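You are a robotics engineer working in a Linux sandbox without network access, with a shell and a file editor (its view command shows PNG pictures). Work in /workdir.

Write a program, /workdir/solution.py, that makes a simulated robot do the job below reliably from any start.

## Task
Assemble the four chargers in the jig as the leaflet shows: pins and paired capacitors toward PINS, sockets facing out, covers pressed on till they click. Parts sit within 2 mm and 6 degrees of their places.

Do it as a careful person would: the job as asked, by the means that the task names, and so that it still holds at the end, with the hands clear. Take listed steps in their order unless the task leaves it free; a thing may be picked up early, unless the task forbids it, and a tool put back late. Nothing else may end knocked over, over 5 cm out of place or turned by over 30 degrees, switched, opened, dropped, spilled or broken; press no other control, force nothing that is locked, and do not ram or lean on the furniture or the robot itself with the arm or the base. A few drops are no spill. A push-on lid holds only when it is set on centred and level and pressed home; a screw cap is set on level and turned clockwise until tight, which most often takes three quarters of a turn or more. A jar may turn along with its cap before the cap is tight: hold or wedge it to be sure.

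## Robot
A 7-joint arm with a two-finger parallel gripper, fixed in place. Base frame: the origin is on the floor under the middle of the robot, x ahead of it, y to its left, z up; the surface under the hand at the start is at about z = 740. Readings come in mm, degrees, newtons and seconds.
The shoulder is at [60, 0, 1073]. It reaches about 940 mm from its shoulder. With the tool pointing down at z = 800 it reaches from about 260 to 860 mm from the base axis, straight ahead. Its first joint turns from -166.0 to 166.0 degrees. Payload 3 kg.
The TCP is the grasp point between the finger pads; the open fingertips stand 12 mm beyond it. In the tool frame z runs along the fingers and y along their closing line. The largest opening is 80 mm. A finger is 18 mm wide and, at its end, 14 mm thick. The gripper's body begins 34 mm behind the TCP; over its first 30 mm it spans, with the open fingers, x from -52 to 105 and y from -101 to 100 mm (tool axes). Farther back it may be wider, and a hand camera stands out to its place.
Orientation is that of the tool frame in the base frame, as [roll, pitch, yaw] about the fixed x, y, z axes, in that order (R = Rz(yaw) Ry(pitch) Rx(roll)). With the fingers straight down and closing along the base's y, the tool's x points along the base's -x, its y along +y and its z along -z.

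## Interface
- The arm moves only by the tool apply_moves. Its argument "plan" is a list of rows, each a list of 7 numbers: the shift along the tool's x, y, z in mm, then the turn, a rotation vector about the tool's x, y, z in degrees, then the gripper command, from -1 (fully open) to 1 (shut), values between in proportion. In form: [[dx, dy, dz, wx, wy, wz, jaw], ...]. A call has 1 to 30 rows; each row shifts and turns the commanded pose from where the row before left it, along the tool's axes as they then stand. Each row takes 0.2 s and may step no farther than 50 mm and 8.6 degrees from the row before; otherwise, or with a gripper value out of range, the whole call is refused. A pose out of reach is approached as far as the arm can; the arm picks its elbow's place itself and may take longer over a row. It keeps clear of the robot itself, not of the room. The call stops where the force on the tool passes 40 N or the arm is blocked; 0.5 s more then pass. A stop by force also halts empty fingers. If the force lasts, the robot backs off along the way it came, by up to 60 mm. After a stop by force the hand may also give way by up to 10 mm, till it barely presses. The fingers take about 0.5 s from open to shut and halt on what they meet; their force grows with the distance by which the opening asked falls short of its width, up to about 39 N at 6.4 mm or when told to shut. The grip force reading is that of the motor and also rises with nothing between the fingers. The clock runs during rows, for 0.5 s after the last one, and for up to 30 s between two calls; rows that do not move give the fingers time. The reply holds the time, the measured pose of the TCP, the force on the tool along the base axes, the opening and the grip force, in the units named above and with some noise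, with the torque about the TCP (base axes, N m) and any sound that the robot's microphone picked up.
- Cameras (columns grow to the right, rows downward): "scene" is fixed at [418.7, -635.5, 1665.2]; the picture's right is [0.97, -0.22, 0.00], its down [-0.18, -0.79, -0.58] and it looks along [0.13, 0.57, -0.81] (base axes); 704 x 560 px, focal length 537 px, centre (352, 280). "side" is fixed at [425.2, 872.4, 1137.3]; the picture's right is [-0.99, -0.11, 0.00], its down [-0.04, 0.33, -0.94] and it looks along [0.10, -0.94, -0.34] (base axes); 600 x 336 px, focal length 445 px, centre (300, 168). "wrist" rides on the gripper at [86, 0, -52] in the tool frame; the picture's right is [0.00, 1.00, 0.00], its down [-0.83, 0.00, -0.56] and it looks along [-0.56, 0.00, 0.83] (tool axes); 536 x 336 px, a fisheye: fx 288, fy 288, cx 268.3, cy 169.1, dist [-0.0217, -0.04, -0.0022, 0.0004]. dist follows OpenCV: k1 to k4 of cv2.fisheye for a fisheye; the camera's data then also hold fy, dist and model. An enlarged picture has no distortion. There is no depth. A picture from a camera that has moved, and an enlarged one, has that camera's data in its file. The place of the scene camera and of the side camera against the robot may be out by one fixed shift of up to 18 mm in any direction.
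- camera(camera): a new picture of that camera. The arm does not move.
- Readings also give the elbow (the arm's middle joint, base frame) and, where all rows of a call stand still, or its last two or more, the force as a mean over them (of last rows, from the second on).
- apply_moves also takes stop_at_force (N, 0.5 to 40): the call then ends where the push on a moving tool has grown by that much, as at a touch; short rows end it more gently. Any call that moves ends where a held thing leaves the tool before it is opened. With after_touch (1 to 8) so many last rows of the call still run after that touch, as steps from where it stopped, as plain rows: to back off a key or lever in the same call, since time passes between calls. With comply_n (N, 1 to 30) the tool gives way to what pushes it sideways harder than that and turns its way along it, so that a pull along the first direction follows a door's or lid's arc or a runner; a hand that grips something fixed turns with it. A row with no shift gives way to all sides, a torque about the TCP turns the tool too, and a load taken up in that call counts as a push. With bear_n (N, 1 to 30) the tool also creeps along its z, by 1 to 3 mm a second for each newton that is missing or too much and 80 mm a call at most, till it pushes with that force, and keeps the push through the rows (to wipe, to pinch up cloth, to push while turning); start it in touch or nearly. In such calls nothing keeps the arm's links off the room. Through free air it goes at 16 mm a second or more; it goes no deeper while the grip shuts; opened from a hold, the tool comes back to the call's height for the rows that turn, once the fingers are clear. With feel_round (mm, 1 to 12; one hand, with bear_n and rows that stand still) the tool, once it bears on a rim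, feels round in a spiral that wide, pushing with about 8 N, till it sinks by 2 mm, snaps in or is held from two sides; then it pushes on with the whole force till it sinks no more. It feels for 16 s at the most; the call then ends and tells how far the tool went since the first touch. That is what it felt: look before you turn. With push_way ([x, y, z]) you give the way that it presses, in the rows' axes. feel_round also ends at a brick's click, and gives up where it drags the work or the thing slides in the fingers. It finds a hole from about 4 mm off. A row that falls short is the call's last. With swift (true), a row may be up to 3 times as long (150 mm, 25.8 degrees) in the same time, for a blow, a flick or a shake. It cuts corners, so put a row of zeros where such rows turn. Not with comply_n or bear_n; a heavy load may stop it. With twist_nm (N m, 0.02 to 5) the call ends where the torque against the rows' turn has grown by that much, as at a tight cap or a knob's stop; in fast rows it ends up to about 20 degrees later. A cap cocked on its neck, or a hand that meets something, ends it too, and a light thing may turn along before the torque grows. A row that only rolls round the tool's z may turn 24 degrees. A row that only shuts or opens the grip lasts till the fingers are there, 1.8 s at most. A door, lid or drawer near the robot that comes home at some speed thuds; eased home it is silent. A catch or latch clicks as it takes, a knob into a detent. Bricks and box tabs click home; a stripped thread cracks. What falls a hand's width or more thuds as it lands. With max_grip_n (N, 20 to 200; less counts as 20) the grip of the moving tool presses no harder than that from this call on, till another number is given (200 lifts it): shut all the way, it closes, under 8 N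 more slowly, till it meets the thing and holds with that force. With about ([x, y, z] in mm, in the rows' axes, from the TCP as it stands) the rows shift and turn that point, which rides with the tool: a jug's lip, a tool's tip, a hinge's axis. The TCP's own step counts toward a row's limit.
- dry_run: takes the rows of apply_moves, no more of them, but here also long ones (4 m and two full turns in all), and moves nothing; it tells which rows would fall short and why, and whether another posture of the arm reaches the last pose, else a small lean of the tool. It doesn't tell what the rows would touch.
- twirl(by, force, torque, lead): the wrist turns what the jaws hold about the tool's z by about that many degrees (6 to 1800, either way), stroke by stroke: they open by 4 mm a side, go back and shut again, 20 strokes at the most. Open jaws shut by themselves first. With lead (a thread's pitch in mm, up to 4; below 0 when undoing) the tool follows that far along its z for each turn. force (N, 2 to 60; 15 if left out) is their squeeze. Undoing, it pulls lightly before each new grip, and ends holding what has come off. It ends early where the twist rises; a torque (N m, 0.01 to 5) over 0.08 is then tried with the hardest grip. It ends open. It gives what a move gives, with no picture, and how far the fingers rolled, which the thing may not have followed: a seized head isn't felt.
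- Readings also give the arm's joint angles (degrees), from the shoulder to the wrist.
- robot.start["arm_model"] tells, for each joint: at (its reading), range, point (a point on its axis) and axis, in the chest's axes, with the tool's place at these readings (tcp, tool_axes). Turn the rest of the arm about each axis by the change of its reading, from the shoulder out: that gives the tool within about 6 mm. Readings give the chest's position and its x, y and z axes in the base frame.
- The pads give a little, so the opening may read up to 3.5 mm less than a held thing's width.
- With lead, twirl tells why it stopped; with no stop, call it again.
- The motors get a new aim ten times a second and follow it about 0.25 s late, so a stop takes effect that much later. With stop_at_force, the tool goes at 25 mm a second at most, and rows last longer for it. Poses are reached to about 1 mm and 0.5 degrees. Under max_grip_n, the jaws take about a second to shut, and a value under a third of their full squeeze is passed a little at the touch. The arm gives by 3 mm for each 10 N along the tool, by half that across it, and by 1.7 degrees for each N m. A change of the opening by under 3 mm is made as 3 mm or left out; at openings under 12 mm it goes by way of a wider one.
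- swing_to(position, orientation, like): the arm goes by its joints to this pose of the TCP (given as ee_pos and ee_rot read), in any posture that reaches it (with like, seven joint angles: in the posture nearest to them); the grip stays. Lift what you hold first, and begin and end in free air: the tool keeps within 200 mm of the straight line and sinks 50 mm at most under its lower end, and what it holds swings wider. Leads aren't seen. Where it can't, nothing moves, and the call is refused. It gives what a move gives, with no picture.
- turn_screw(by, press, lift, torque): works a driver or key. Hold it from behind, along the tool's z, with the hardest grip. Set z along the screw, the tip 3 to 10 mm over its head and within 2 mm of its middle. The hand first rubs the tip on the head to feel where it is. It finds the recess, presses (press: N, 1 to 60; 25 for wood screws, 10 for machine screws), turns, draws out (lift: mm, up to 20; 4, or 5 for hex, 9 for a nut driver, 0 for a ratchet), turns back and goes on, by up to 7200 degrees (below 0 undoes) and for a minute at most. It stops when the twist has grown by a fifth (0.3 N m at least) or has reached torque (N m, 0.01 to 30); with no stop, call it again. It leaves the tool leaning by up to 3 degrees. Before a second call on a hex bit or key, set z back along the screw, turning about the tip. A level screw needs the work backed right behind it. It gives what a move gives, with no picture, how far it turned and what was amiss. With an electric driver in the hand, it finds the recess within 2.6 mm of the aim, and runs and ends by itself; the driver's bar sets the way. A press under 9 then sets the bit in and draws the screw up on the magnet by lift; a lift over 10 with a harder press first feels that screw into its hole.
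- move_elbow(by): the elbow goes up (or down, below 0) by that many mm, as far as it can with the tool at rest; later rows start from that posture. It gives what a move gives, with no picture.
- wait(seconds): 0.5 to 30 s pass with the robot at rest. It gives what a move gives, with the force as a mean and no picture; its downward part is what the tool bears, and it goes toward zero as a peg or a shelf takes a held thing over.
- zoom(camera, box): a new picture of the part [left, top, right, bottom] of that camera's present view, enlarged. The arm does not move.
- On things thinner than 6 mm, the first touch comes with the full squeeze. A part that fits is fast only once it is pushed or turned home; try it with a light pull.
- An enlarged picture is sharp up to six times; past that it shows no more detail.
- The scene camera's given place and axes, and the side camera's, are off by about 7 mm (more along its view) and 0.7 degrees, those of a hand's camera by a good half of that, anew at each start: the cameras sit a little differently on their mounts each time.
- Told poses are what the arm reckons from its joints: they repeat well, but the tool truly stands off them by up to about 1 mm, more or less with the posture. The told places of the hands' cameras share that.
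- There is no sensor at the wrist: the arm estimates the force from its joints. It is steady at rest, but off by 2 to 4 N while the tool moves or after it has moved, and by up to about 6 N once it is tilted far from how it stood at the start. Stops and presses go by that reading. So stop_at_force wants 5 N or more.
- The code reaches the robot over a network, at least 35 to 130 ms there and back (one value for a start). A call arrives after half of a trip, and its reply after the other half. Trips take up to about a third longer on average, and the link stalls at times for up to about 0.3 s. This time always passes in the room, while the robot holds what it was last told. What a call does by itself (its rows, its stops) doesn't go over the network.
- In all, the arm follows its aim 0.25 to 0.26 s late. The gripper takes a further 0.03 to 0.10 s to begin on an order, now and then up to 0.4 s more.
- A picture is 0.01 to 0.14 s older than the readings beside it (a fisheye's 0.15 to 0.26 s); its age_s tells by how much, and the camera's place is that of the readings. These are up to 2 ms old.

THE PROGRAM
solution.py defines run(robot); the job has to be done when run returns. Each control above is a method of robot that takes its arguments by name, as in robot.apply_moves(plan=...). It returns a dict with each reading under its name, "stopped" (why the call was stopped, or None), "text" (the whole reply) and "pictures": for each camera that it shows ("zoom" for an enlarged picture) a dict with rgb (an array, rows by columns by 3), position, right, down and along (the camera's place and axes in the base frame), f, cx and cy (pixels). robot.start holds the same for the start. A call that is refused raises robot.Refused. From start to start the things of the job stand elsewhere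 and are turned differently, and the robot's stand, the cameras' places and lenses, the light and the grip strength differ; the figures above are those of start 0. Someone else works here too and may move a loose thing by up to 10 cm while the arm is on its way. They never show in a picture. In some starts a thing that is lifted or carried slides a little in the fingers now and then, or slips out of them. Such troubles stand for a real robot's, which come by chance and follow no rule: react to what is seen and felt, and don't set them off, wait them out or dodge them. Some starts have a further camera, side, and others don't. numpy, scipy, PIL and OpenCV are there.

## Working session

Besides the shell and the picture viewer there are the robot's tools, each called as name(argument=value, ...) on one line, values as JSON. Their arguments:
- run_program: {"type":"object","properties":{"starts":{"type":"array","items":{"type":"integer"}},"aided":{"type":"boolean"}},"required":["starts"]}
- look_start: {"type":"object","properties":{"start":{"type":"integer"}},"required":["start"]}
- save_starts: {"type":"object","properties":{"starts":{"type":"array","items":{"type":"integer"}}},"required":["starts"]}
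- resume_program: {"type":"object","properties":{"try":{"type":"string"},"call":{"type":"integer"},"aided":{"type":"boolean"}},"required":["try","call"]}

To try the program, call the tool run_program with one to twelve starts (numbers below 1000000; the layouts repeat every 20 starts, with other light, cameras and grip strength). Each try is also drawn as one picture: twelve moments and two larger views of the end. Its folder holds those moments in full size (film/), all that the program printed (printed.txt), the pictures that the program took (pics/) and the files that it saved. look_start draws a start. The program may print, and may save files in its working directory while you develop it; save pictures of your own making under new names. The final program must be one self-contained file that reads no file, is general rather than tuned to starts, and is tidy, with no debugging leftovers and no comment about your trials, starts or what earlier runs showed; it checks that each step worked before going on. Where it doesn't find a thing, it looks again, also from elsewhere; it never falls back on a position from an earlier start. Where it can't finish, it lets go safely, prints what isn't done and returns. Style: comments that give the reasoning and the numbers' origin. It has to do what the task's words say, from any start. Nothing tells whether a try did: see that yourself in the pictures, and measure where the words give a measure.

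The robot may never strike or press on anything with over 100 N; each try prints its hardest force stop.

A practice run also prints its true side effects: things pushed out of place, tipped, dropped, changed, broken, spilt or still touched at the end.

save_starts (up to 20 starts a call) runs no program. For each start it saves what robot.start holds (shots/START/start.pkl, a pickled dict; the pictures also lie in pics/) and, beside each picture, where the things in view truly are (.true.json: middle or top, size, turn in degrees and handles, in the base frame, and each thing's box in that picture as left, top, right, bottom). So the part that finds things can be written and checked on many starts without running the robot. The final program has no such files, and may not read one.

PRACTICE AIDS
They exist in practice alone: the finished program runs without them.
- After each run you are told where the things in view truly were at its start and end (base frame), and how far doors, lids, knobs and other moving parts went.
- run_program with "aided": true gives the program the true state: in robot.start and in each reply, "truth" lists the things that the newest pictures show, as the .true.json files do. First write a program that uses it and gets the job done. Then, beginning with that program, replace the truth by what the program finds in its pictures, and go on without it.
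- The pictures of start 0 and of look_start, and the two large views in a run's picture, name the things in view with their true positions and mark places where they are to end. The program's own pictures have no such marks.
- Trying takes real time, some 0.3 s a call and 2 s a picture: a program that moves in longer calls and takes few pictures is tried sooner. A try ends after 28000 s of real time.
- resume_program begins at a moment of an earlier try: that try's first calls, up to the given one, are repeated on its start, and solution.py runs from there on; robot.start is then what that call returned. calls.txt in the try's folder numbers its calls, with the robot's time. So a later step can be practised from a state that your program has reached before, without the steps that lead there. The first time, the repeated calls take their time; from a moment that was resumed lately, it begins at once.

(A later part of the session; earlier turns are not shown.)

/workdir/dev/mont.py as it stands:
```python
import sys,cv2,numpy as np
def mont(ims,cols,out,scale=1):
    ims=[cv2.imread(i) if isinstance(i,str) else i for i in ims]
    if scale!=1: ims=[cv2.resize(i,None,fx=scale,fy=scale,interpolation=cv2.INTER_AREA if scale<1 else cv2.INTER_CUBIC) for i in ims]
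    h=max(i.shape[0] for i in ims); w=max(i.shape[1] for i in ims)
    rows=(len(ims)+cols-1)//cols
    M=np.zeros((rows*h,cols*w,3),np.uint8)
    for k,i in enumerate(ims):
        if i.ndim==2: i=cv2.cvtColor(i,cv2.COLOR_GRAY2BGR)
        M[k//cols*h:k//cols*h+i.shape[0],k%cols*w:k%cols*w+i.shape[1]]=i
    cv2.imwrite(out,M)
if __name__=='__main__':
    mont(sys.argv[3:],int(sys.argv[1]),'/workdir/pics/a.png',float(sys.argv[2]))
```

run_program(starts=[5132,5133,5134,5135,5136,5137,5138,5139,5140,5141,5142,5143])

```text
start 5132: the program ran to its end; ended at 851 s after 537 calls; force stops 0; side effects: none; picture: runs/047_start5132/film.png
truly, at the start (base frame, mm): white lower shell middle [542.0, 186.0, 747.0], turned -70.0 degrees; charger board middle [419.0, 331.0, 749.0], turned 35.0 degrees; flat pin block middle [848.0, -344.0, 749.0], turned 105.0 degrees; white socket block middle [492.0, -182.0, 749.0], turned -92.0 degrees; white lower shell middle [424.0, -59.0, 747.0], turned -29.0 degrees; charger board middle [582.0, -447.0, 749.0], turned -88.0 degrees; flat pin block middle [753.0, -37.0, 749.0], turned -84.0 degrees; white socket block middle [732.0, -115.0, 749.0], turned 153.0 degrees; black lower shell middle [754.0, 158.0, 747.0], turned -80.0 degrees; charger board middle [671.0, 243.0, 749.0], turned -1.0 degrees; round pin block middle [814.0, -50.0, 749.0], turned -151.0 degrees; black socket block middle [776.0, -224.0, 749.0], turned 50.0 degrees; black lower shell middle [671.0, 365.0, 747.0], turned 124.0 degrees; charger board middle [733.0, -385.0, 749.0], turned -86.0 degrees; round pin block middle [800.0, -149.0, 749.0], turned 177.0 degrees; black socket block middle [765.0, 91.0, 749.0], turned -18.0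 degrees
truly, at the end (base frame, mm): white lower shell middle [600.0, 38.0, 757.0], turned 90.0 degrees; charger board middle [600.0, -178.0, 761.0], turned -90.0 degrees; flat pin block middle [654.0, -34.0, 762.0], turned -90.0 degrees; white socket block middle [555.0, -34.0, 762.0], turned 90.0 degrees; white lower shell middle [601.0, -34.0, 757.0], turned -90.0 degrees; charger board middle [601.0, 37.0, 761.0], turned -90.0 degrees; flat pin block middle [654.0, 38.0, 762.0], turned -90.0 degrees; white socket block middle [555.0, 37.0, 762.0], turned 90.0 degrees; black lower shell middle [601.0, -105.0, 757.0], turned -90.0 degrees; charger board middle [601.0, -106.0, 761.0], turned -90.0 degrees; round pin block middle [665.0, -105.0, 762.0], turned -90.0 degrees; black socket block middle [555.0, -105.0, 762.0], turned 90.0 degrees; black lower shell middle [600.0, -178.0, 757.0], turned 90.0 degrees; charger board middle [600.0, -34.0, 761.0], turned -90.0 degrees; round pin block middle [664.0, -178.0, 762.0], turned -90.0 degrees; black socket block middle [554.0, -178.0, 762.0], turned 90.0 degrees
Nest 1: assembled.
Nest 2: assembled.
Nest 3: assembled.
Nest 4: assembled.

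start 5133: the program ran to its end; ended at 1076 s after 629 calls; force stops 1, the hardest at 40 N; side effects: none; picture: runs/047_start5133/film.png
truly, at the start (base frame, mm): white lower shell middle [555.0, 156.0, 747.0], turned -89.0 degrees; charger board middle [433.0, 119.0, 749.0], turned -53.0 degrees; flat pin block middle [459.0, -36.0, 749.0], turned -13.0 degrees; white socket block middle [755.0, 8.0, 749.0], turned -99.0 degrees; white lower shell middle [480.0, 416.0, 747.0], turned -77.0 degrees; charger board middle [437.0, -444.0, 749.0], turned -101.0 degrees; flat pin block middle [781.0, -237.0, 749.0], turned -114.0 degrees; white socket block middle [629.0, -297.0, 749.0], turned -171.0 degrees; black lower shell middle [773.0, 120.0, 747.0], turned -68.0 degrees; charger board middle [754.0, 308.0, 749.0], turned -83.0 degrees; round pin block middle [729.0, -73.0, 749.0], turned -24.0 degrees; black socket block middle [741.0, 231.0, 749.0], turned -88.0 degrees; black lower shell middle [630.0, 286.0, 747.0], turned -72.0 degrees; charger board middle [683.0, -445.0, 749.0], turned 139.0 degrees; round pin block middle [815.0, -105.0, 749.0], turned -54.0 degrees; black socket block middle [706.0, -4.0, 749.0], turned -164.0 degrees
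truly, at the end (base frame, mm): white lower shell middle [600.0, -34.0, 757.0], turned 90.0 degrees; charger board middle [601.0, -178.0, 761.0], turned -90.0 degrees; flat pin block middle [654.0, -34.0, 762.0], turned -90.0 degrees; white socket block middle [554.0, 37.0, 762.0], turned 90.0 degrees; white lower shell middle [600.0, 38.0, 757.0], turned 90.0 degrees; charger board middle [601.0, -34.0, 761.0], turned -90.0 degrees; flat pin block middle [653.0, 37.0, 762.0], turned -90.0 degrees; white socket block middle [555.0, -35.0, 762.0], turned 90.0 degrees; black lower shell middle [600.0, -178.0, 757.0], turned -90.0 degrees; charger board middle [599.0, 37.0, 761.0], turned -90.0 degrees; round pin block middle [665.0, -178.0, 762.0], turned -90.0 degrees; black socket block middle [554.0, -107.0, 762.0], turned 90.0 degrees; black lower shell middle [600.0, -106.0, 757.0], turned -90.0 degrees; charger board middle [600.0, -107.0, 761.0], turned -90.0 degrees; round pin block middle [664.0, -106.0, 762.0], turned -90.0 degrees; black socket block middle [555.0, -178.0, 762.0], turned 90.0 degrees
Setback: the arm was stopped: stopped in row 6: the held thing left the tool; the commanded pose is now the measured one.
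Setback: the flat pin block is not where it was.
Setback: the arm was stopped: stopped in row 3: the held thing left the tool; the commanded pose is now the measured one.
Nest 1: assembled.
Nest 2: assembled.
Nest 3: assembled.
Nest 4: assembled.

start 5134: the program ran to its end; ended at 970 s after 570 calls; force stops 0; side effects: none; picture: runs/047_start5134/film.png
truly, at the start (base frame, mm): white lower shell middle [310.0, 596.0, 747.0], turned -42.0 degrees; charger board middle [122.0, 513.0, 749.0], turned -51.0 degrees; flat pin block middle [639.0, 458.0, 749.0], turned -166.0 degrees; white socket block middle [410.0, 350.0, 749.0], turned -5.0 degrees; white lower shell middle [242.0, 846.0, 747.0], turned 129.0 degrees; charger board middle [637.0, 75.0, 749.0], turned 86.0 degrees; flat pin block middle [552.0, 546.0, 749.0], turned 129.0 degrees; white socket block middle [606.0, 563.0, 749.0], turned 124.0 degrees; black lower shell middle [415.0, 677.0, 747.0], turned -43.0 degrees; charger board middle [232.0, 681.0, 749.0], turned -156.0 degrees; round pin block middle [744.0, 472.0, 749.0], turned 22.0 degrees; black socket block middle [460.0, 615.0, 749.0], turned 132.0 degrees; black lower shell middle [333.0, 766.0, 747.0], turned -44.0 degrees; charger board middle [811.0, 230.0, 749.0], turned 123.0 degrees; round pin block middle [531.0, 672.0, 749.0], turned -1.0 degrees; black socket block middle [331.0, 361.0, 749.0], turned -94.0 degrees
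truly, at the end (base frame, mm): white lower shell middle [398.0, 522.0, 757.0], turned 135.0 degrees; charger board middle [500.0, 419.0, 761.0], turned -45.0 degrees; flat pin block middle [486.0, 509.0, 762.0], turned -45.0 degrees; white socket block middle [416.0, 440.0, 762.0], turned 135.0 degrees; white lower shell middle [448.0, 472.0, 757.0], turned -45.0 degrees; charger board middle [398.0, 523.0, 761.0], turned -45.0 degrees; flat pin block middle [435.0, 561.0, 762.0], turned -45.0 degrees; white socket block middle [365.0, 490.0, 762.0], turned 135.0 degrees; black lower shell middle [500.0, 420.0, 757.0], turned 135.0 degrees; charger board middle [448.0, 471.0, 761.0], turned -45.0 degrees; round pin block middle [596.0, 414.0, 762.0], turned -45.0 degrees; black socket block middle [468.0, 388.0, 762.0], turned 135.0 degrees; black lower shell middle [550.0, 369.0, 757.0], turned -45.0 degrees; charger board middle [550.0, 368.0, 761.0], turned -45.0 degrees; round pin block middle [545.0, 465.0, 762.0], turned -45.0 degrees; black socket block middle [518.0, 337.0, 762.0], turned 135.0 degrees
Setback: the black shell is not where it was.
Nest 1: assembled.
Nest 2: assembled.
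Nest 3: assembled.
Nest 4: assembled.

start 5135: the program ran to its end; ended at 997 s after 571 calls; force stops 0; side effects: none; picture: runs/047_start5135/film.png
truly, at the start (base frame, mm): white lower shell middle [494.0, 28.0, 747.0], turned 106.0 degrees; charger board middle [676.0, 246.0, 749.0], turned 63.0 degrees; flat pin block middle [474.0, -87.0, 749.0], turned 158.0 degrees; white socket block middle [837.0, -250.0, 749.0], turned 94.0 degrees; white lower shell middle [502.0, 166.0, 747.0], turned 118.0 degrees; charger board middle [505.0, -545.0, 749.0], turned -79.0 degrees; flat pin block middle [789.0, -225.0, 749.0], turned -103.0 degrees; white socket block middle [596.0, -420.0, 749.0], turned -35.0 degrees; black lower shell middle [730.0, -34.0, 747.0], turned 19.0 degrees; charger board middle [749.0, 106.0, 749.0], turned -4.0 degrees; round pin block middle [803.0, -156.0, 749.0], turned 172.0 degrees; black socket block middle [620.0, -368.0, 749.0], turned 34.0 degrees; black lower shell middle [642.0, 101.0, 747.0], turned -67.0 degrees; charger board middle [711.0, -563.0, 749.0], turned -84.0 degrees; round pin block middle [720.0, -187.0, 749.0], turned 107.0 degrees; black socket block middle [820.0, 120.0, 749.0], turned 19.0 degrees
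truly, at the end (base frame, mm): white lower shell middle [600.0, -134.0, 757.0], turned 90.0 degrees; charger board middle [600.0, -134.0, 761.0], turned -90.0 degrees; flat pin block middle [654.0, -133.0, 762.0], turned -90.0 degrees; white socket block middle [555.0, -134.0, 762.0], turned 90.0 degrees; white lower shell middle [600.0, -62.0, 757.0], turned 90.0 degrees; charger board middle [600.0, -61.0, 761.0], turned -90.0 degrees; flat pin block middle [654.0, -61.0, 762.0], turned -90.0 degrees; white socket block middle [555.0, -62.0, 762.0], turned 91.0 degrees; black lower shell middle [600.0, -278.0, 757.0], turned 90.0 degrees; charger board middle [600.0, -207.0, 761.0], turned -90.0 degrees; round pin block middle [664.0, -278.0, 762.0], turned -90.0 degrees; black socket block middle [555.0, -206.0, 762.0], turned 90.0 degrees; black lower shell middle [600.0, -206.0, 757.0], turned -90.0 degrees; charger board middle [601.0, -279.0, 761.0], turned -90.0 degrees; round pin block middle [665.0, -206.0, 762.0], turned -90.0 degrees; black socket block middle [555.0, -278.0, 762.0], turned 90.0 degrees
Setback: the round pin block is not where it was.
Nest 1: assembled.
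Nest 2: assembled.
Nest 3: assembled.
Nest 4: assembled.

start 5136: the program ran to its end; ended at 875 s after 540 calls; force stops 0; side effects: none; picture: runs/047_start5136/film.png
truly, at the start (base frame, mm): white lower shell middle [609.0, 241.0, 747.0], turned -158.0 degrees; charger board middle [403.0, 358.0, 749.0], turned 84.0 degrees; flat pin block middle [444.0, -62.0, 749.0], turned 66.0 degrees; white socket block middle [784.0, -102.0, 749.0], turned 101.0 degrees; white lower shell middle [417.0, 187.0, 747.0], turned -130.0 degrees; charger board middle [617.0, -402.0, 749.0], turned -66.0 degrees; flat pin block middle [823.0, -238.0, 749.0], turned -42.0 degrees; white socket block middle [497.0, -67.0, 749.0], turned -76.0 degrees; black lower shell middle [824.0, 240.0, 747.0], turned -170.0 degrees; charger board middle [621.0, 429.0, 749.0], turned 174.0 degrees; round pin block middle [787.0, 75.0, 749.0], turned -97.0 degrees; black socket block middle [385.0, 3.0, 749.0], turned -64.0 degrees; black lower shell middle [723.0, 281.0, 747.0], turned -88.0 degrees; charger board middle [745.0, -384.0, 749.0], turned 70.0 degrees; round pin block middle [736.0, 209.0, 749.0], turned 36.0 degrees; black socket block middle [698.0, -74.0, 749.0], turned 78.0 degrees
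truly, at the end (base frame, mm): white lower shell middle [600.0, 88.0, 757.0], turned -90.0 degrees; charger board middle [601.0, -56.0, 761.0], turned -90.0 degrees; flat pin block middle [654.0, 88.0, 762.0], turned -90.0 degrees; white socket block middle [555.0, 89.0, 762.0], turned 89.0 degrees; white lower shell middle [600.0, 16.0, 757.0], turned -90.0 degrees; charger board middle [601.0, 89.0, 761.0], turned -90.0 degrees; flat pin block middle [654.0, 17.0, 762.0], turned -90.0 degrees; white socket block middle [555.0, 17.0, 762.0], turned 90.0 degrees; black lower shell middle [600.0, -128.0, 757.0], turned 90.0 degrees; charger board middle [600.0, 17.0, 761.0], turned -90.0 degrees; round pin block middle [664.0, -56.0, 762.0], turned -90.0 degrees; black socket block middle [554.0, -129.0, 762.0], turned 90.0 degrees; black lower shell middle [600.0, -56.0, 757.0], turned -90.0 degrees; charger board middle [600.0, -129.0, 761.0], turned -90.0 degrees; round pin block middle [664.0, -129.0, 762.0], turned -90.0 degrees; black socket block middle [555.0, -56.0, 762.0], turned 90.0 degrees
Nest 1: assembled.
Nest 2: assembled.
Nest 3: assembled.
Nest 4: assembled.

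start 5137: the program ran to its end; ended at 909 s after 547 calls; force stops 0; side effects: none; picture: runs/047_start5137/film.png
truly, at the start (base frame, mm): white lower shell middle [412.0, -1.0, 747.0], turned -114.0 degrees; charger board middle [406.0, 297.0, 749.0], turned 137.0 degrees; flat pin block middle [764.0, -82.0, 749.0], turned 111.0 degrees; white socket block middle [734.0, -19.0, 749.0], turned 108.0 degrees; white lower shell middle [513.0, 176.0, 747.0], turned -121.0 degrees; charger board middle [612.0, -508.0, 749.0], turned -94.0 degrees; flat pin block middle [816.0, -226.0, 749.0], turned 169.0 degrees; white socket block middle [708.0, -285.0, 749.0], turned 120.0 degrees; black lower shell middle [767.0, 82.0, 747.0], turned -104.0 degrees; charger board middle [691.0, 245.0, 749.0], turned 57.0 degrees; round pin block middle [622.0, 149.0, 749.0], turned 84.0 degrees; black socket block middle [789.0, 177.0, 749.0], turned 115.0 degrees; black lower shell middle [642.0, 375.0, 747.0], turned 45.0 degrees; charger board middle [733.0, -483.0, 749.0], turned -83.0 degrees; round pin block middle [809.0, -159.0, 749.0], turned -45.0 degrees; black socket block middle [720.0, -170.0, 749.0], turned -63.0 degrees
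truly, at the end (base frame, mm): white lower shell middle [601.0, -84.0, 757.0], turned -90.0 degrees; charger board middle [601.0, -156.0, 761.0], turned -90.0 degrees; flat pin block middle [654.0, -12.0, 762.0], turned -90.0 degrees; white socket block middle [555.0, -12.0, 762.0], turned 90.0 degrees; white lower shell middle [600.0, -12.0, 757.0], turned 90.0 degrees; charger board middle [600.0, -12.0, 761.0], turned -90.0 degrees; flat pin block middle [654.0, -84.0, 762.0], turned -90.0 degrees; white socket block middle [555.0, -84.0, 762.0], turned 90.0 degrees; black lower shell middle [601.0, -156.0, 757.0], turned -90.0 degrees; charger board middle [601.0, -84.0, 761.0], turned -90.0 degrees; round pin block middle [665.0, -156.0, 762.0], turned -90.0 degrees; black socket block middle [555.0, -156.0, 762.0], turned 90.0 degrees; black lower shell middle [601.0, -228.0, 757.0], turned 90.0 degrees; charger board middle [601.0, -228.0, 761.0], turned -90.0 degrees; round pin block middle [664.0, -228.0, 762.0], turned -90.0 degrees; black socket block middle [555.0, -229.0, 762.0], turned 90.0 degrees
Nest 1: assembled.
Nest 2: assembled.
Nest 3: assembled.
Nest 4: assembled.

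start 5138: the program ran to its end; ended at 1048 s after 604 calls; force stops 0; side effects: none; picture: runs/047_start5138/film.png
truly, at the start (base frame, mm): white lower shell middle [504.0, 141.0, 747.0], turned 91.0 degrees; charger board middle [648.0, 271.0, 749.0], turned -32.0 degrees; flat pin block middle [606.0, 85.0, 749.0], turned 160.0 degrees; white socket block middle [827.0, -222.0, 749.0], turned -10.0 degrees; white lower shell middle [493.0, 265.0, 747.0], turned 125.0 degrees; charger board middle [579.0, -495.0, 749.0], turned -93.0 degrees; flat pin block middle [814.0, -322.0, 749.0], turned 151.0 degrees; white socket block middle [449.0, -413.0, 749.0], turned 102.0 degrees; black lower shell middle [678.0, 97.0, 747.0], turned 7.0 degrees; charger board middle [743.0, 302.0, 749.0], turned -30.0 degrees; round pin block middle [790.0, -1.0, 749.0], turned -89.0 degrees; black socket block middle [409.0, -88.0, 749.0], turned 71.0 degrees; black lower shell middle [797.0, 156.0, 747.0], turned 61.0 degrees; charger board middle [732.0, -492.0, 749.0], turned -111.0 degrees; round pin block middle [785.0, -92.0, 749.0], turned 40.0 degrees; black socket block middle [704.0, -191.0, 749.0], turned -40.0 degrees
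truly, at the end (base frame, mm): white lower shell middle [600.0, -84.0, 757.0], turned 90.0 degrees; charger board middle [600.0, -84.0, 761.0], turned -90.0 degrees; flat pin block middle [654.0, -13.0, 762.0], turned -90.0 degrees; white socket block middle [555.0, -84.0, 762.0], turned 90.0 degrees; white lower shell middle [600.0, -12.0, 757.0], turned -90.0 degrees; charger board middle [600.0, -13.0, 761.0], turned -90.0 degrees; flat pin block middle [654.0, -84.0, 762.0], turned -90.0 degrees; white socket block middle [555.0, -13.0, 762.0], turned 90.0 degrees; black lower shell middle [600.0, -156.0, 757.0], turned 90.0 degrees; charger board middle [601.0, -157.0, 761.0], turned -90.0 degrees; round pin block middle [665.0, -156.0, 762.0], turned -90.0 degrees; black socket block middle [555.0, -156.0, 762.0], turned 90.0 degrees; black lower shell middle [600.0, -228.0, 757.0], turned 90.0 degrees; charger board middle [600.0, -228.0, 761.0], turned -90.0 degrees; round pin block middle [665.0, -229.0, 762.0], turned -90.0 degrees; black socket block middle [555.0, -228.0, 762.0], turned 90.0 degrees
Setback: the arm was stopped: stopped in row 14: the held thing left the tool; the commanded pose is now the measured one.
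Nest 1: assembled.
Nest 2: assembled.
Nest 3: assembled.
Nest 4: assembled.

start 5139: the program ran to its end; ended at 1430 s after 770 calls; force stops 0; side effects: none; picture: runs/047_start5139/film.png
truly, at the start (base frame, mm): white lower shell middle [421.0, 664.0, 747.0], turned 131.0 degrees; charger board middle [219.0, 567.0, 749.0], turned -49.0 degrees; flat pin block middle [628.0, 617.0, 749.0], turned -67.0 degrees; white socket block middle [562.0, 691.0, 749.0], turned -29.0 degrees; white lower shell middle [283.0, 520.0, 747.0], turned -29.0 degrees; charger board middle [734.0, 7.0, 749.0], turned -58.0 degrees; flat pin block middle [784.0, 277.0, 749.0], turned 113.0 degrees; white socket block middle [331.0, 456.0, 749.0], turned 134.0 degrees; black lower shell middle [202.0, 699.0, 747.0], turned 84.0 degrees; charger board middle [331.0, 790.0, 749.0], turned -76.0 degrees; round pin block middle [529.0, 612.0, 749.0], turned 130.0 degrees; black socket block middle [681.0, 481.0, 749.0], turned 32.0 degrees; black lower shell middle [320.0, 377.0, 747.0], turned -137.0 degrees; charger board middle [806.0, 149.0, 749.0], turned 177.0 degrees; round pin block middle [601.0, 553.0, 749.0], turned -36.0 degrees; black socket block middle [429.0, 233.0, 749.0], turned -144.0 degrees
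truly, at the end (base frame, mm): white lower shell middle [469.0, 451.0, 757.0], turned -45.0 degrees; charger board middle [518.0, 401.0, 761.0], turned -45.0 degrees; flat pin block middle [557.0, 439.0, 762.0], turned -46.0 degrees; white socket block middle [486.0, 369.0, 762.0], turned 135.0 degrees; white lower shell middle [519.0, 401.0, 757.0], turned -45.0 degrees; charger board middle [571.0, 349.0, 761.0], turned -45.0 degrees; flat pin block middle [506.0, 489.0, 762.0], turned -45.0 degrees; white socket block middle [437.0, 418.0, 762.0], turned 135.0 degrees; black lower shell middle [570.0, 349.0, 757.0], turned -45.0 degrees; charger board middle [622.0, 298.0, 761.0], turned -45.0 degrees; round pin block middle [667.0, 344.0, 762.0], turned -45.0 degrees; black socket block middle [538.0, 317.0, 762.0], turned 135.0 degrees; black lower shell middle [622.0, 298.0, 757.0], turned 135.0 degrees; charger board middle [469.0, 450.0, 761.0], turned -45.0 degrees; round pin block middle [616.0, 394.0, 762.0], turned -45.0 degrees; black socket block middle [590.0, 266.0, 762.0], turned 135.0 degrees
Setback: the arm was stopped: stopped in row 17: the held thing left the tool; the commanded pose is now the measured one.
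Setback: the arm was stopped: stopped in row 27: the held thing left the tool; the commanded pose is now the measured one.
Setback: the arm was stopped: stopped in row 2: the held thing left the tool; the commanded pose is now the measured one.
Setback: the arm was stopped: stopped in row 5: the held thing left the tool; the commanded pose is now the measured one.
Setback: the black cover could not be gripped where it lay.
Nest 1: assembled.
Nest 2: assembled.
Nest 3: assembled.
Nest 4: assembled.

start 5140: the program ran to its end; ended at 1102 s after 598 calls; force stops 0; side effects: none; picture: runs/047_start5140/film.png
truly, at the start (base frame, mm): white lower shell middle [453.0, 61.0, 747.0], turned -104.0 degrees; charger board middle [600.0, 221.0, 749.0], turned 16.0 degrees; flat pin block middle [676.0, 128.0, 749.0], turned 95.0 degrees; white socket block middle [840.0, 176.0, 749.0], turned -115.0 degrees; white lower shell middle [468.0, 188.0, 747.0], turned -60.0 degrees; charger board middle [469.0, -426.0, 749.0], turned -85.0 degrees; flat pin block middle [828.0, -107.0, 749.0], turned 112.0 degrees; white socket block middle [837.0, 57.0, 749.0], turned 64.0 degrees; black lower shell middle [725.0, 338.0, 747.0], turned -51.0 degrees; charger board middle [534.0, 313.0, 749.0], turned 79.0 degrees; round pin block middle [755.0, 22.0, 749.0], turned -56.0 degrees; black socket block middle [807.0, -158.0, 749.0], turned 168.0 degrees; black lower shell middle [749.0, 193.0, 747.0], turned 4.0 degrees; charger board middle [751.0, -445.0, 749.0], turned -157.0 degrees; round pin block middle [737.0, -232.0, 749.0], turned -176.0 degrees; black socket block middle [400.0, -214.0, 749.0], turned -131.0 degrees
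truly, at the end (base frame, mm): white lower shell middle [600.0, -34.0, 757.0], turned -90.0 degrees; charger board middle [600.0, -105.0, 761.0], turned -90.0 degrees; flat pin block middle [654.0, 38.0, 762.0], turned -90.0 degrees; white socket block middle [555.0, -34.0, 762.0], turned 90.0 degrees; white lower shell middle [600.0, 38.0, 757.0], turned 90.0 degrees; charger board middle [600.0, 38.0, 761.0], turned -91.0 degrees; flat pin block middle [654.0, -34.0, 762.0], turned -90.0 degrees; white socket block middle [555.0, 38.0, 762.0], turned 90.0 degrees; black lower shell middle [600.0, -106.0, 757.0], turned -90.0 degrees; charger board middle [601.0, -34.0, 761.0], turned -90.0 degrees; round pin block middle [665.0, -178.0, 762.0], turned -90.0 degrees; black socket block middle [555.0, -178.0, 762.0], turned 90.0 degrees; black lower shell middle [600.0, -178.0, 757.0], turned -90.0 degrees; charger board middle [601.0, -178.0, 761.0], turned -90.0 degrees; round pin block middle [664.0, -106.0, 762.0], turned -90.0 degrees; black socket block middle [554.0, -106.0, 762.0], turned 90.0 degrees
Setback: the board is not where it was.
Nest 1: assembled.
Nest 2: assembled.
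Nest 3: assembled.
Nest 4: assembled.

start 5141: the program ran to its end; ended at 860 s after 544 calls; force stops 0; side effects: none; picture: runs/047_start5141/film.png
truly, at the start (base frame, mm): white lower shell middle [425.0, 17.0, 747.0], turned -54.0 degrees; charger board middle [475.0, 288.0, 749.0], turned -55.0 degrees; flat pin block middle [785.0, -43.0, 749.0], turned 86.0 degrees; white socket block middle [728.0, -66.0, 749.0], turned 15.0 degrees; white lower shell middle [653.0, 370.0, 747.0], turned 134.0 degrees; charger board middle [608.0, -461.0, 749.0], turned -86.0 degrees; flat pin block middle [479.0, -357.0, 749.0], turned -19.0 degrees; white socket block middle [710.0, -303.0, 749.0], turned 59.0 degrees; black lower shell middle [557.0, 170.0, 747.0], turned -175.0 degrees; charger board middle [691.0, 276.0, 749.0], turned -92.0 degrees; round pin block middle [828.0, 151.0, 749.0], turned 53.0 degrees; black socket block middle [770.0, 260.0, 749.0], turned -110.0 degrees; black lower shell middle [692.0, 153.0, 747.0], turned -94.0 degrees; charger board middle [466.0, -430.0, 749.0], turned 102.0 degrees; round pin block middle [743.0, -176.0, 749.0], turned -30.0 degrees; black socket block middle [733.0, 58.0, 749.0], turned -8.0 degrees
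truly, at the end (base frame, mm): white lower shell middle [600.0, -84.0, 757.0], turned -90.0 degrees; charger board middle [600.0, -229.0, 761.0], turned -90.0 degrees; flat pin block middle [654.0, -11.0, 762.0], turned -90.0 degrees; white socket block middle [554.0, -84.0, 762.0], turned 90.0 degrees; white lower shell middle [600.0, -12.0, 757.0], turned 90.0 degrees; charger board middle [601.0, -84.0, 761.0], turned -90.0 degrees; flat pin block middle [654.0, -85.0, 762.0], turned -90.0 degrees; white socket block middle [554.0, -12.0, 762.0], turned 90.0 degrees; black lower shell middle [600.0, -228.0, 757.0], turned 90.0 degrees; charger board middle [600.0, -11.0, 761.0], turned -90.0 degrees; round pin block middle [664.0, -229.0, 762.0], turned -90.0 degrees; black socket block middle [554.0, -229.0, 762.0], turned 90.0 degrees; black lower shell middle [601.0, -156.0, 757.0], turned -90.0 degrees; charger board middle [600.0, -157.0, 761.0], turned -90.0 degrees; round pin block middle [664.0, -156.0, 762.0], turned -90.0 degrees; black socket block middle [555.0, -156.0, 762.0], turned 90.0 degrees
Nest 1: assembled.
Nest 2: assembled.
Nest 3: assembled.
Nest 4: assembled.

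start 5142: the program ran to its end; ended at 936 s after 550 calls; force stops 0; side effects: none; picture: runs/047_start5142/film.png
truly, at the start (base frame, mm): white lower shell middle [621.0, 83.0, 747.0], turned -89.0 degrees; charger board middle [666.0, 249.0, 749.0], turned 95.0 degrees; flat pin block middle [832.0, 36.0, 749.0], turned 97.0 degrees; white socket block middle [757.0, -91.0, 749.0], turned -60.0 degrees; white lower shell middle [486.0, 194.0, 747.0], turned -176.0 degrees; charger board middle [387.0, -462.0, 749.0], turned 74.0 degrees; flat pin block middle [740.0, -200.0, 749.0], turned 31.0 degrees; white socket block middle [478.0, -82.0, 749.0], turned -58.0 degrees; black lower shell middle [676.0, 348.0, 747.0], turned 129.0 degrees; charger board middle [674.0, 159.0, 749.0], turned 102.0 degrees; round pin block middle [483.0, -157.0, 749.0], turned -32.0 degrees; black socket block middle [505.0, -254.0, 749.0], turned -131.0 degrees; black lower shell middle [760.0, 109.0, 747.0], turned 179.0 degrees; charger board middle [750.0, -487.0, 749.0], turned -103.0 degrees; round pin block middle [817.0, -160.0, 749.0], turned 26.0 degrees; black socket block middle [772.0, -9.0, 749.0], turned -35.0 degrees
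truly, at the end (base frame, mm): white lower shell middle [600.0, -84.0, 757.0], turned -90.0 degrees; charger board middle [599.0, -12.0, 761.0], turned -90.0 degrees; flat pin block middle [654.0, -85.0, 762.0], turned -90.0 degrees; white socket block middle [554.0, -12.0, 762.0], turned 90.0 degrees; white lower shell middle [600.0, -12.0, 757.0], turned 90.0 degrees; charger board middle [599.0, -156.0, 761.0], turned -90.0 degrees; flat pin block middle [653.0, -12.0, 762.0], turned -90.0 degrees; white socket block middle [555.0, -85.0, 762.0], turned 90.0 degrees; black lower shell middle [600.0, -156.0, 757.0], turned 90.0 degrees; charger board middle [600.0, -85.0, 761.0], turned -89.0 degrees; round pin block middle [664.0, -156.0, 762.0], turned -90.0 degrees; black socket block middle [555.0, -229.0, 762.0], turned 90.0 degrees; black lower shell middle [600.0, -228.0, 757.0], turned 90.0 degrees; charger board middle [601.0, -229.0, 761.0], turned -90.0 degrees; round pin block middle [665.0, -228.0, 762.0], turned -90.0 degrees; black socket block middle [554.0, -156.0, 762.0], turned 90.0 degrees
Setback: the white shell is not where it was.
Nest 1: assembled.
Nest 2: assembled.
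Nest 3: assembled.
Nest 4: assembled.

start 5143: the program ran to its end; ended at 1226 s after 725 calls; force stops 0; side effects: none; picture: runs/047_start5143/film.png
truly, at the start (base frame, mm): white lower shell middle [451.0, 182.0, 747.0], turned 95.0 degrees; charger board middle [478.0, 455.0, 749.0], turned -62.0 degrees; flat pin block middle [845.0, -252.0, 749.0], turned 53.0 degrees; white socket block middle [806.0, 174.0, 749.0], turned -66.0 degrees; white lower shell middle [416.0, 313.0, 747.0], turned 91.0 degrees; charger board middle [595.0, -326.0, 749.0], turned 87.0 degrees; flat pin block middle [814.0, -84.0, 749.0], turned -139.0 degrees; white socket block middle [484.0, 97.0, 749.0], turned 175.0 degrees; black lower shell middle [613.0, 299.0, 747.0], turned -20.0 degrees; charger board middle [696.0, 490.0, 749.0], turned 109.0 degrees; round pin block middle [770.0, 91.0, 749.0], turned -89.0 degrees; black socket block middle [754.0, 191.0, 749.0], turned -172.0 degrees; black lower shell middle [744.0, 279.0, 747.0], turned 79.0 degrees; charger board middle [589.0, -259.0, 749.0], turned 73.0 degrees; round pin block middle [787.0, 15.0, 749.0], turned 39.0 degrees; black socket block middle [718.0, 14.0, 749.0], turned -65.0 degrees
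truly, at the end (base frame, mm): white lower shell middle [600.0, 138.0, 757.0], turned -90.0 degrees; charger board middle [599.0, 66.0, 761.0], turned -90.0 degrees; flat pin block middle [653.0, 66.0, 762.0], turned -90.0 degrees; white socket block middle [555.0, 139.0, 762.0], turned 90.0 degrees; white lower shell middle [600.0, 66.0, 757.0], turned 90.0 degrees; charger board middle [601.0, 138.0, 761.0], turned -90.0 degrees; flat pin block middle [654.0, 138.0, 762.0], turned -90.0 degrees; white socket block middle [554.0, 66.0, 762.0], turned 90.0 degrees; black lower shell middle [600.0, -78.0, 757.0], turned -90.0 degrees; charger board middle [601.0, -78.0, 761.0], turned -90.0 degrees; round pin block middle [664.0, -6.0, 762.0], turned -90.0 degrees; black socket block middle [555.0, -78.0, 762.0], turned 90.0 degrees; black lower shell middle [600.0, -6.0, 757.0], turned 90.0 degrees; charger board middle [599.0, -6.0, 761.0], turned -90.0 degrees; round pin block middle [665.0, -78.0, 762.0], turned -90.0 degrees; black socket block middle [554.0, -5.0, 762.0], turned 90.0 degrees
Setback: the white shell is not where it was.
Setback: the arm was stopped: stopped in row 10: the held thing left the tool; the commanded pose is now the measured one.
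Nest 1: assembled.
Nest 2: assembled.
Nest 3: assembled.
Nest 4: assembled.
```

```bash
cd /workdir/dev; cat ends.py; python3 ends.py 047; ls ../runs/047_start5139/film; ls ../runs/047_start5139/pics | tail -4
```

```text
import sys,glob,cv2,numpy as np
from mont import mont
ims=[]
for d in sorted(glob.glob('/workdir/runs/%s*'%sys.argv[1])):
    im=cv2.imread(sorted(glob.glob(d+'/film/*'))[-1]); h,w=im.shape[:2]
    im=cv2.resize(im,(500,int(500*h/w)),interpolation=cv2.INTER_AREA); cv2.putText(im,d.split('_')[-1],(5,20),0,.6,(0,255,255),2); ims.append(im)
mont(ims,3,'/workdir/pics/a.png')
00_0s.png
01_43s.png
02_111s.png
03_143s.png
04_199s.png
05_323s.png
06_460s.png
07_637s.png
08_904s.png
09_1059s.png
10_1236s.png
11_1430s.png
808_zoom.json
808_zoom.png
810_zoom.json
810_zoom.png
```

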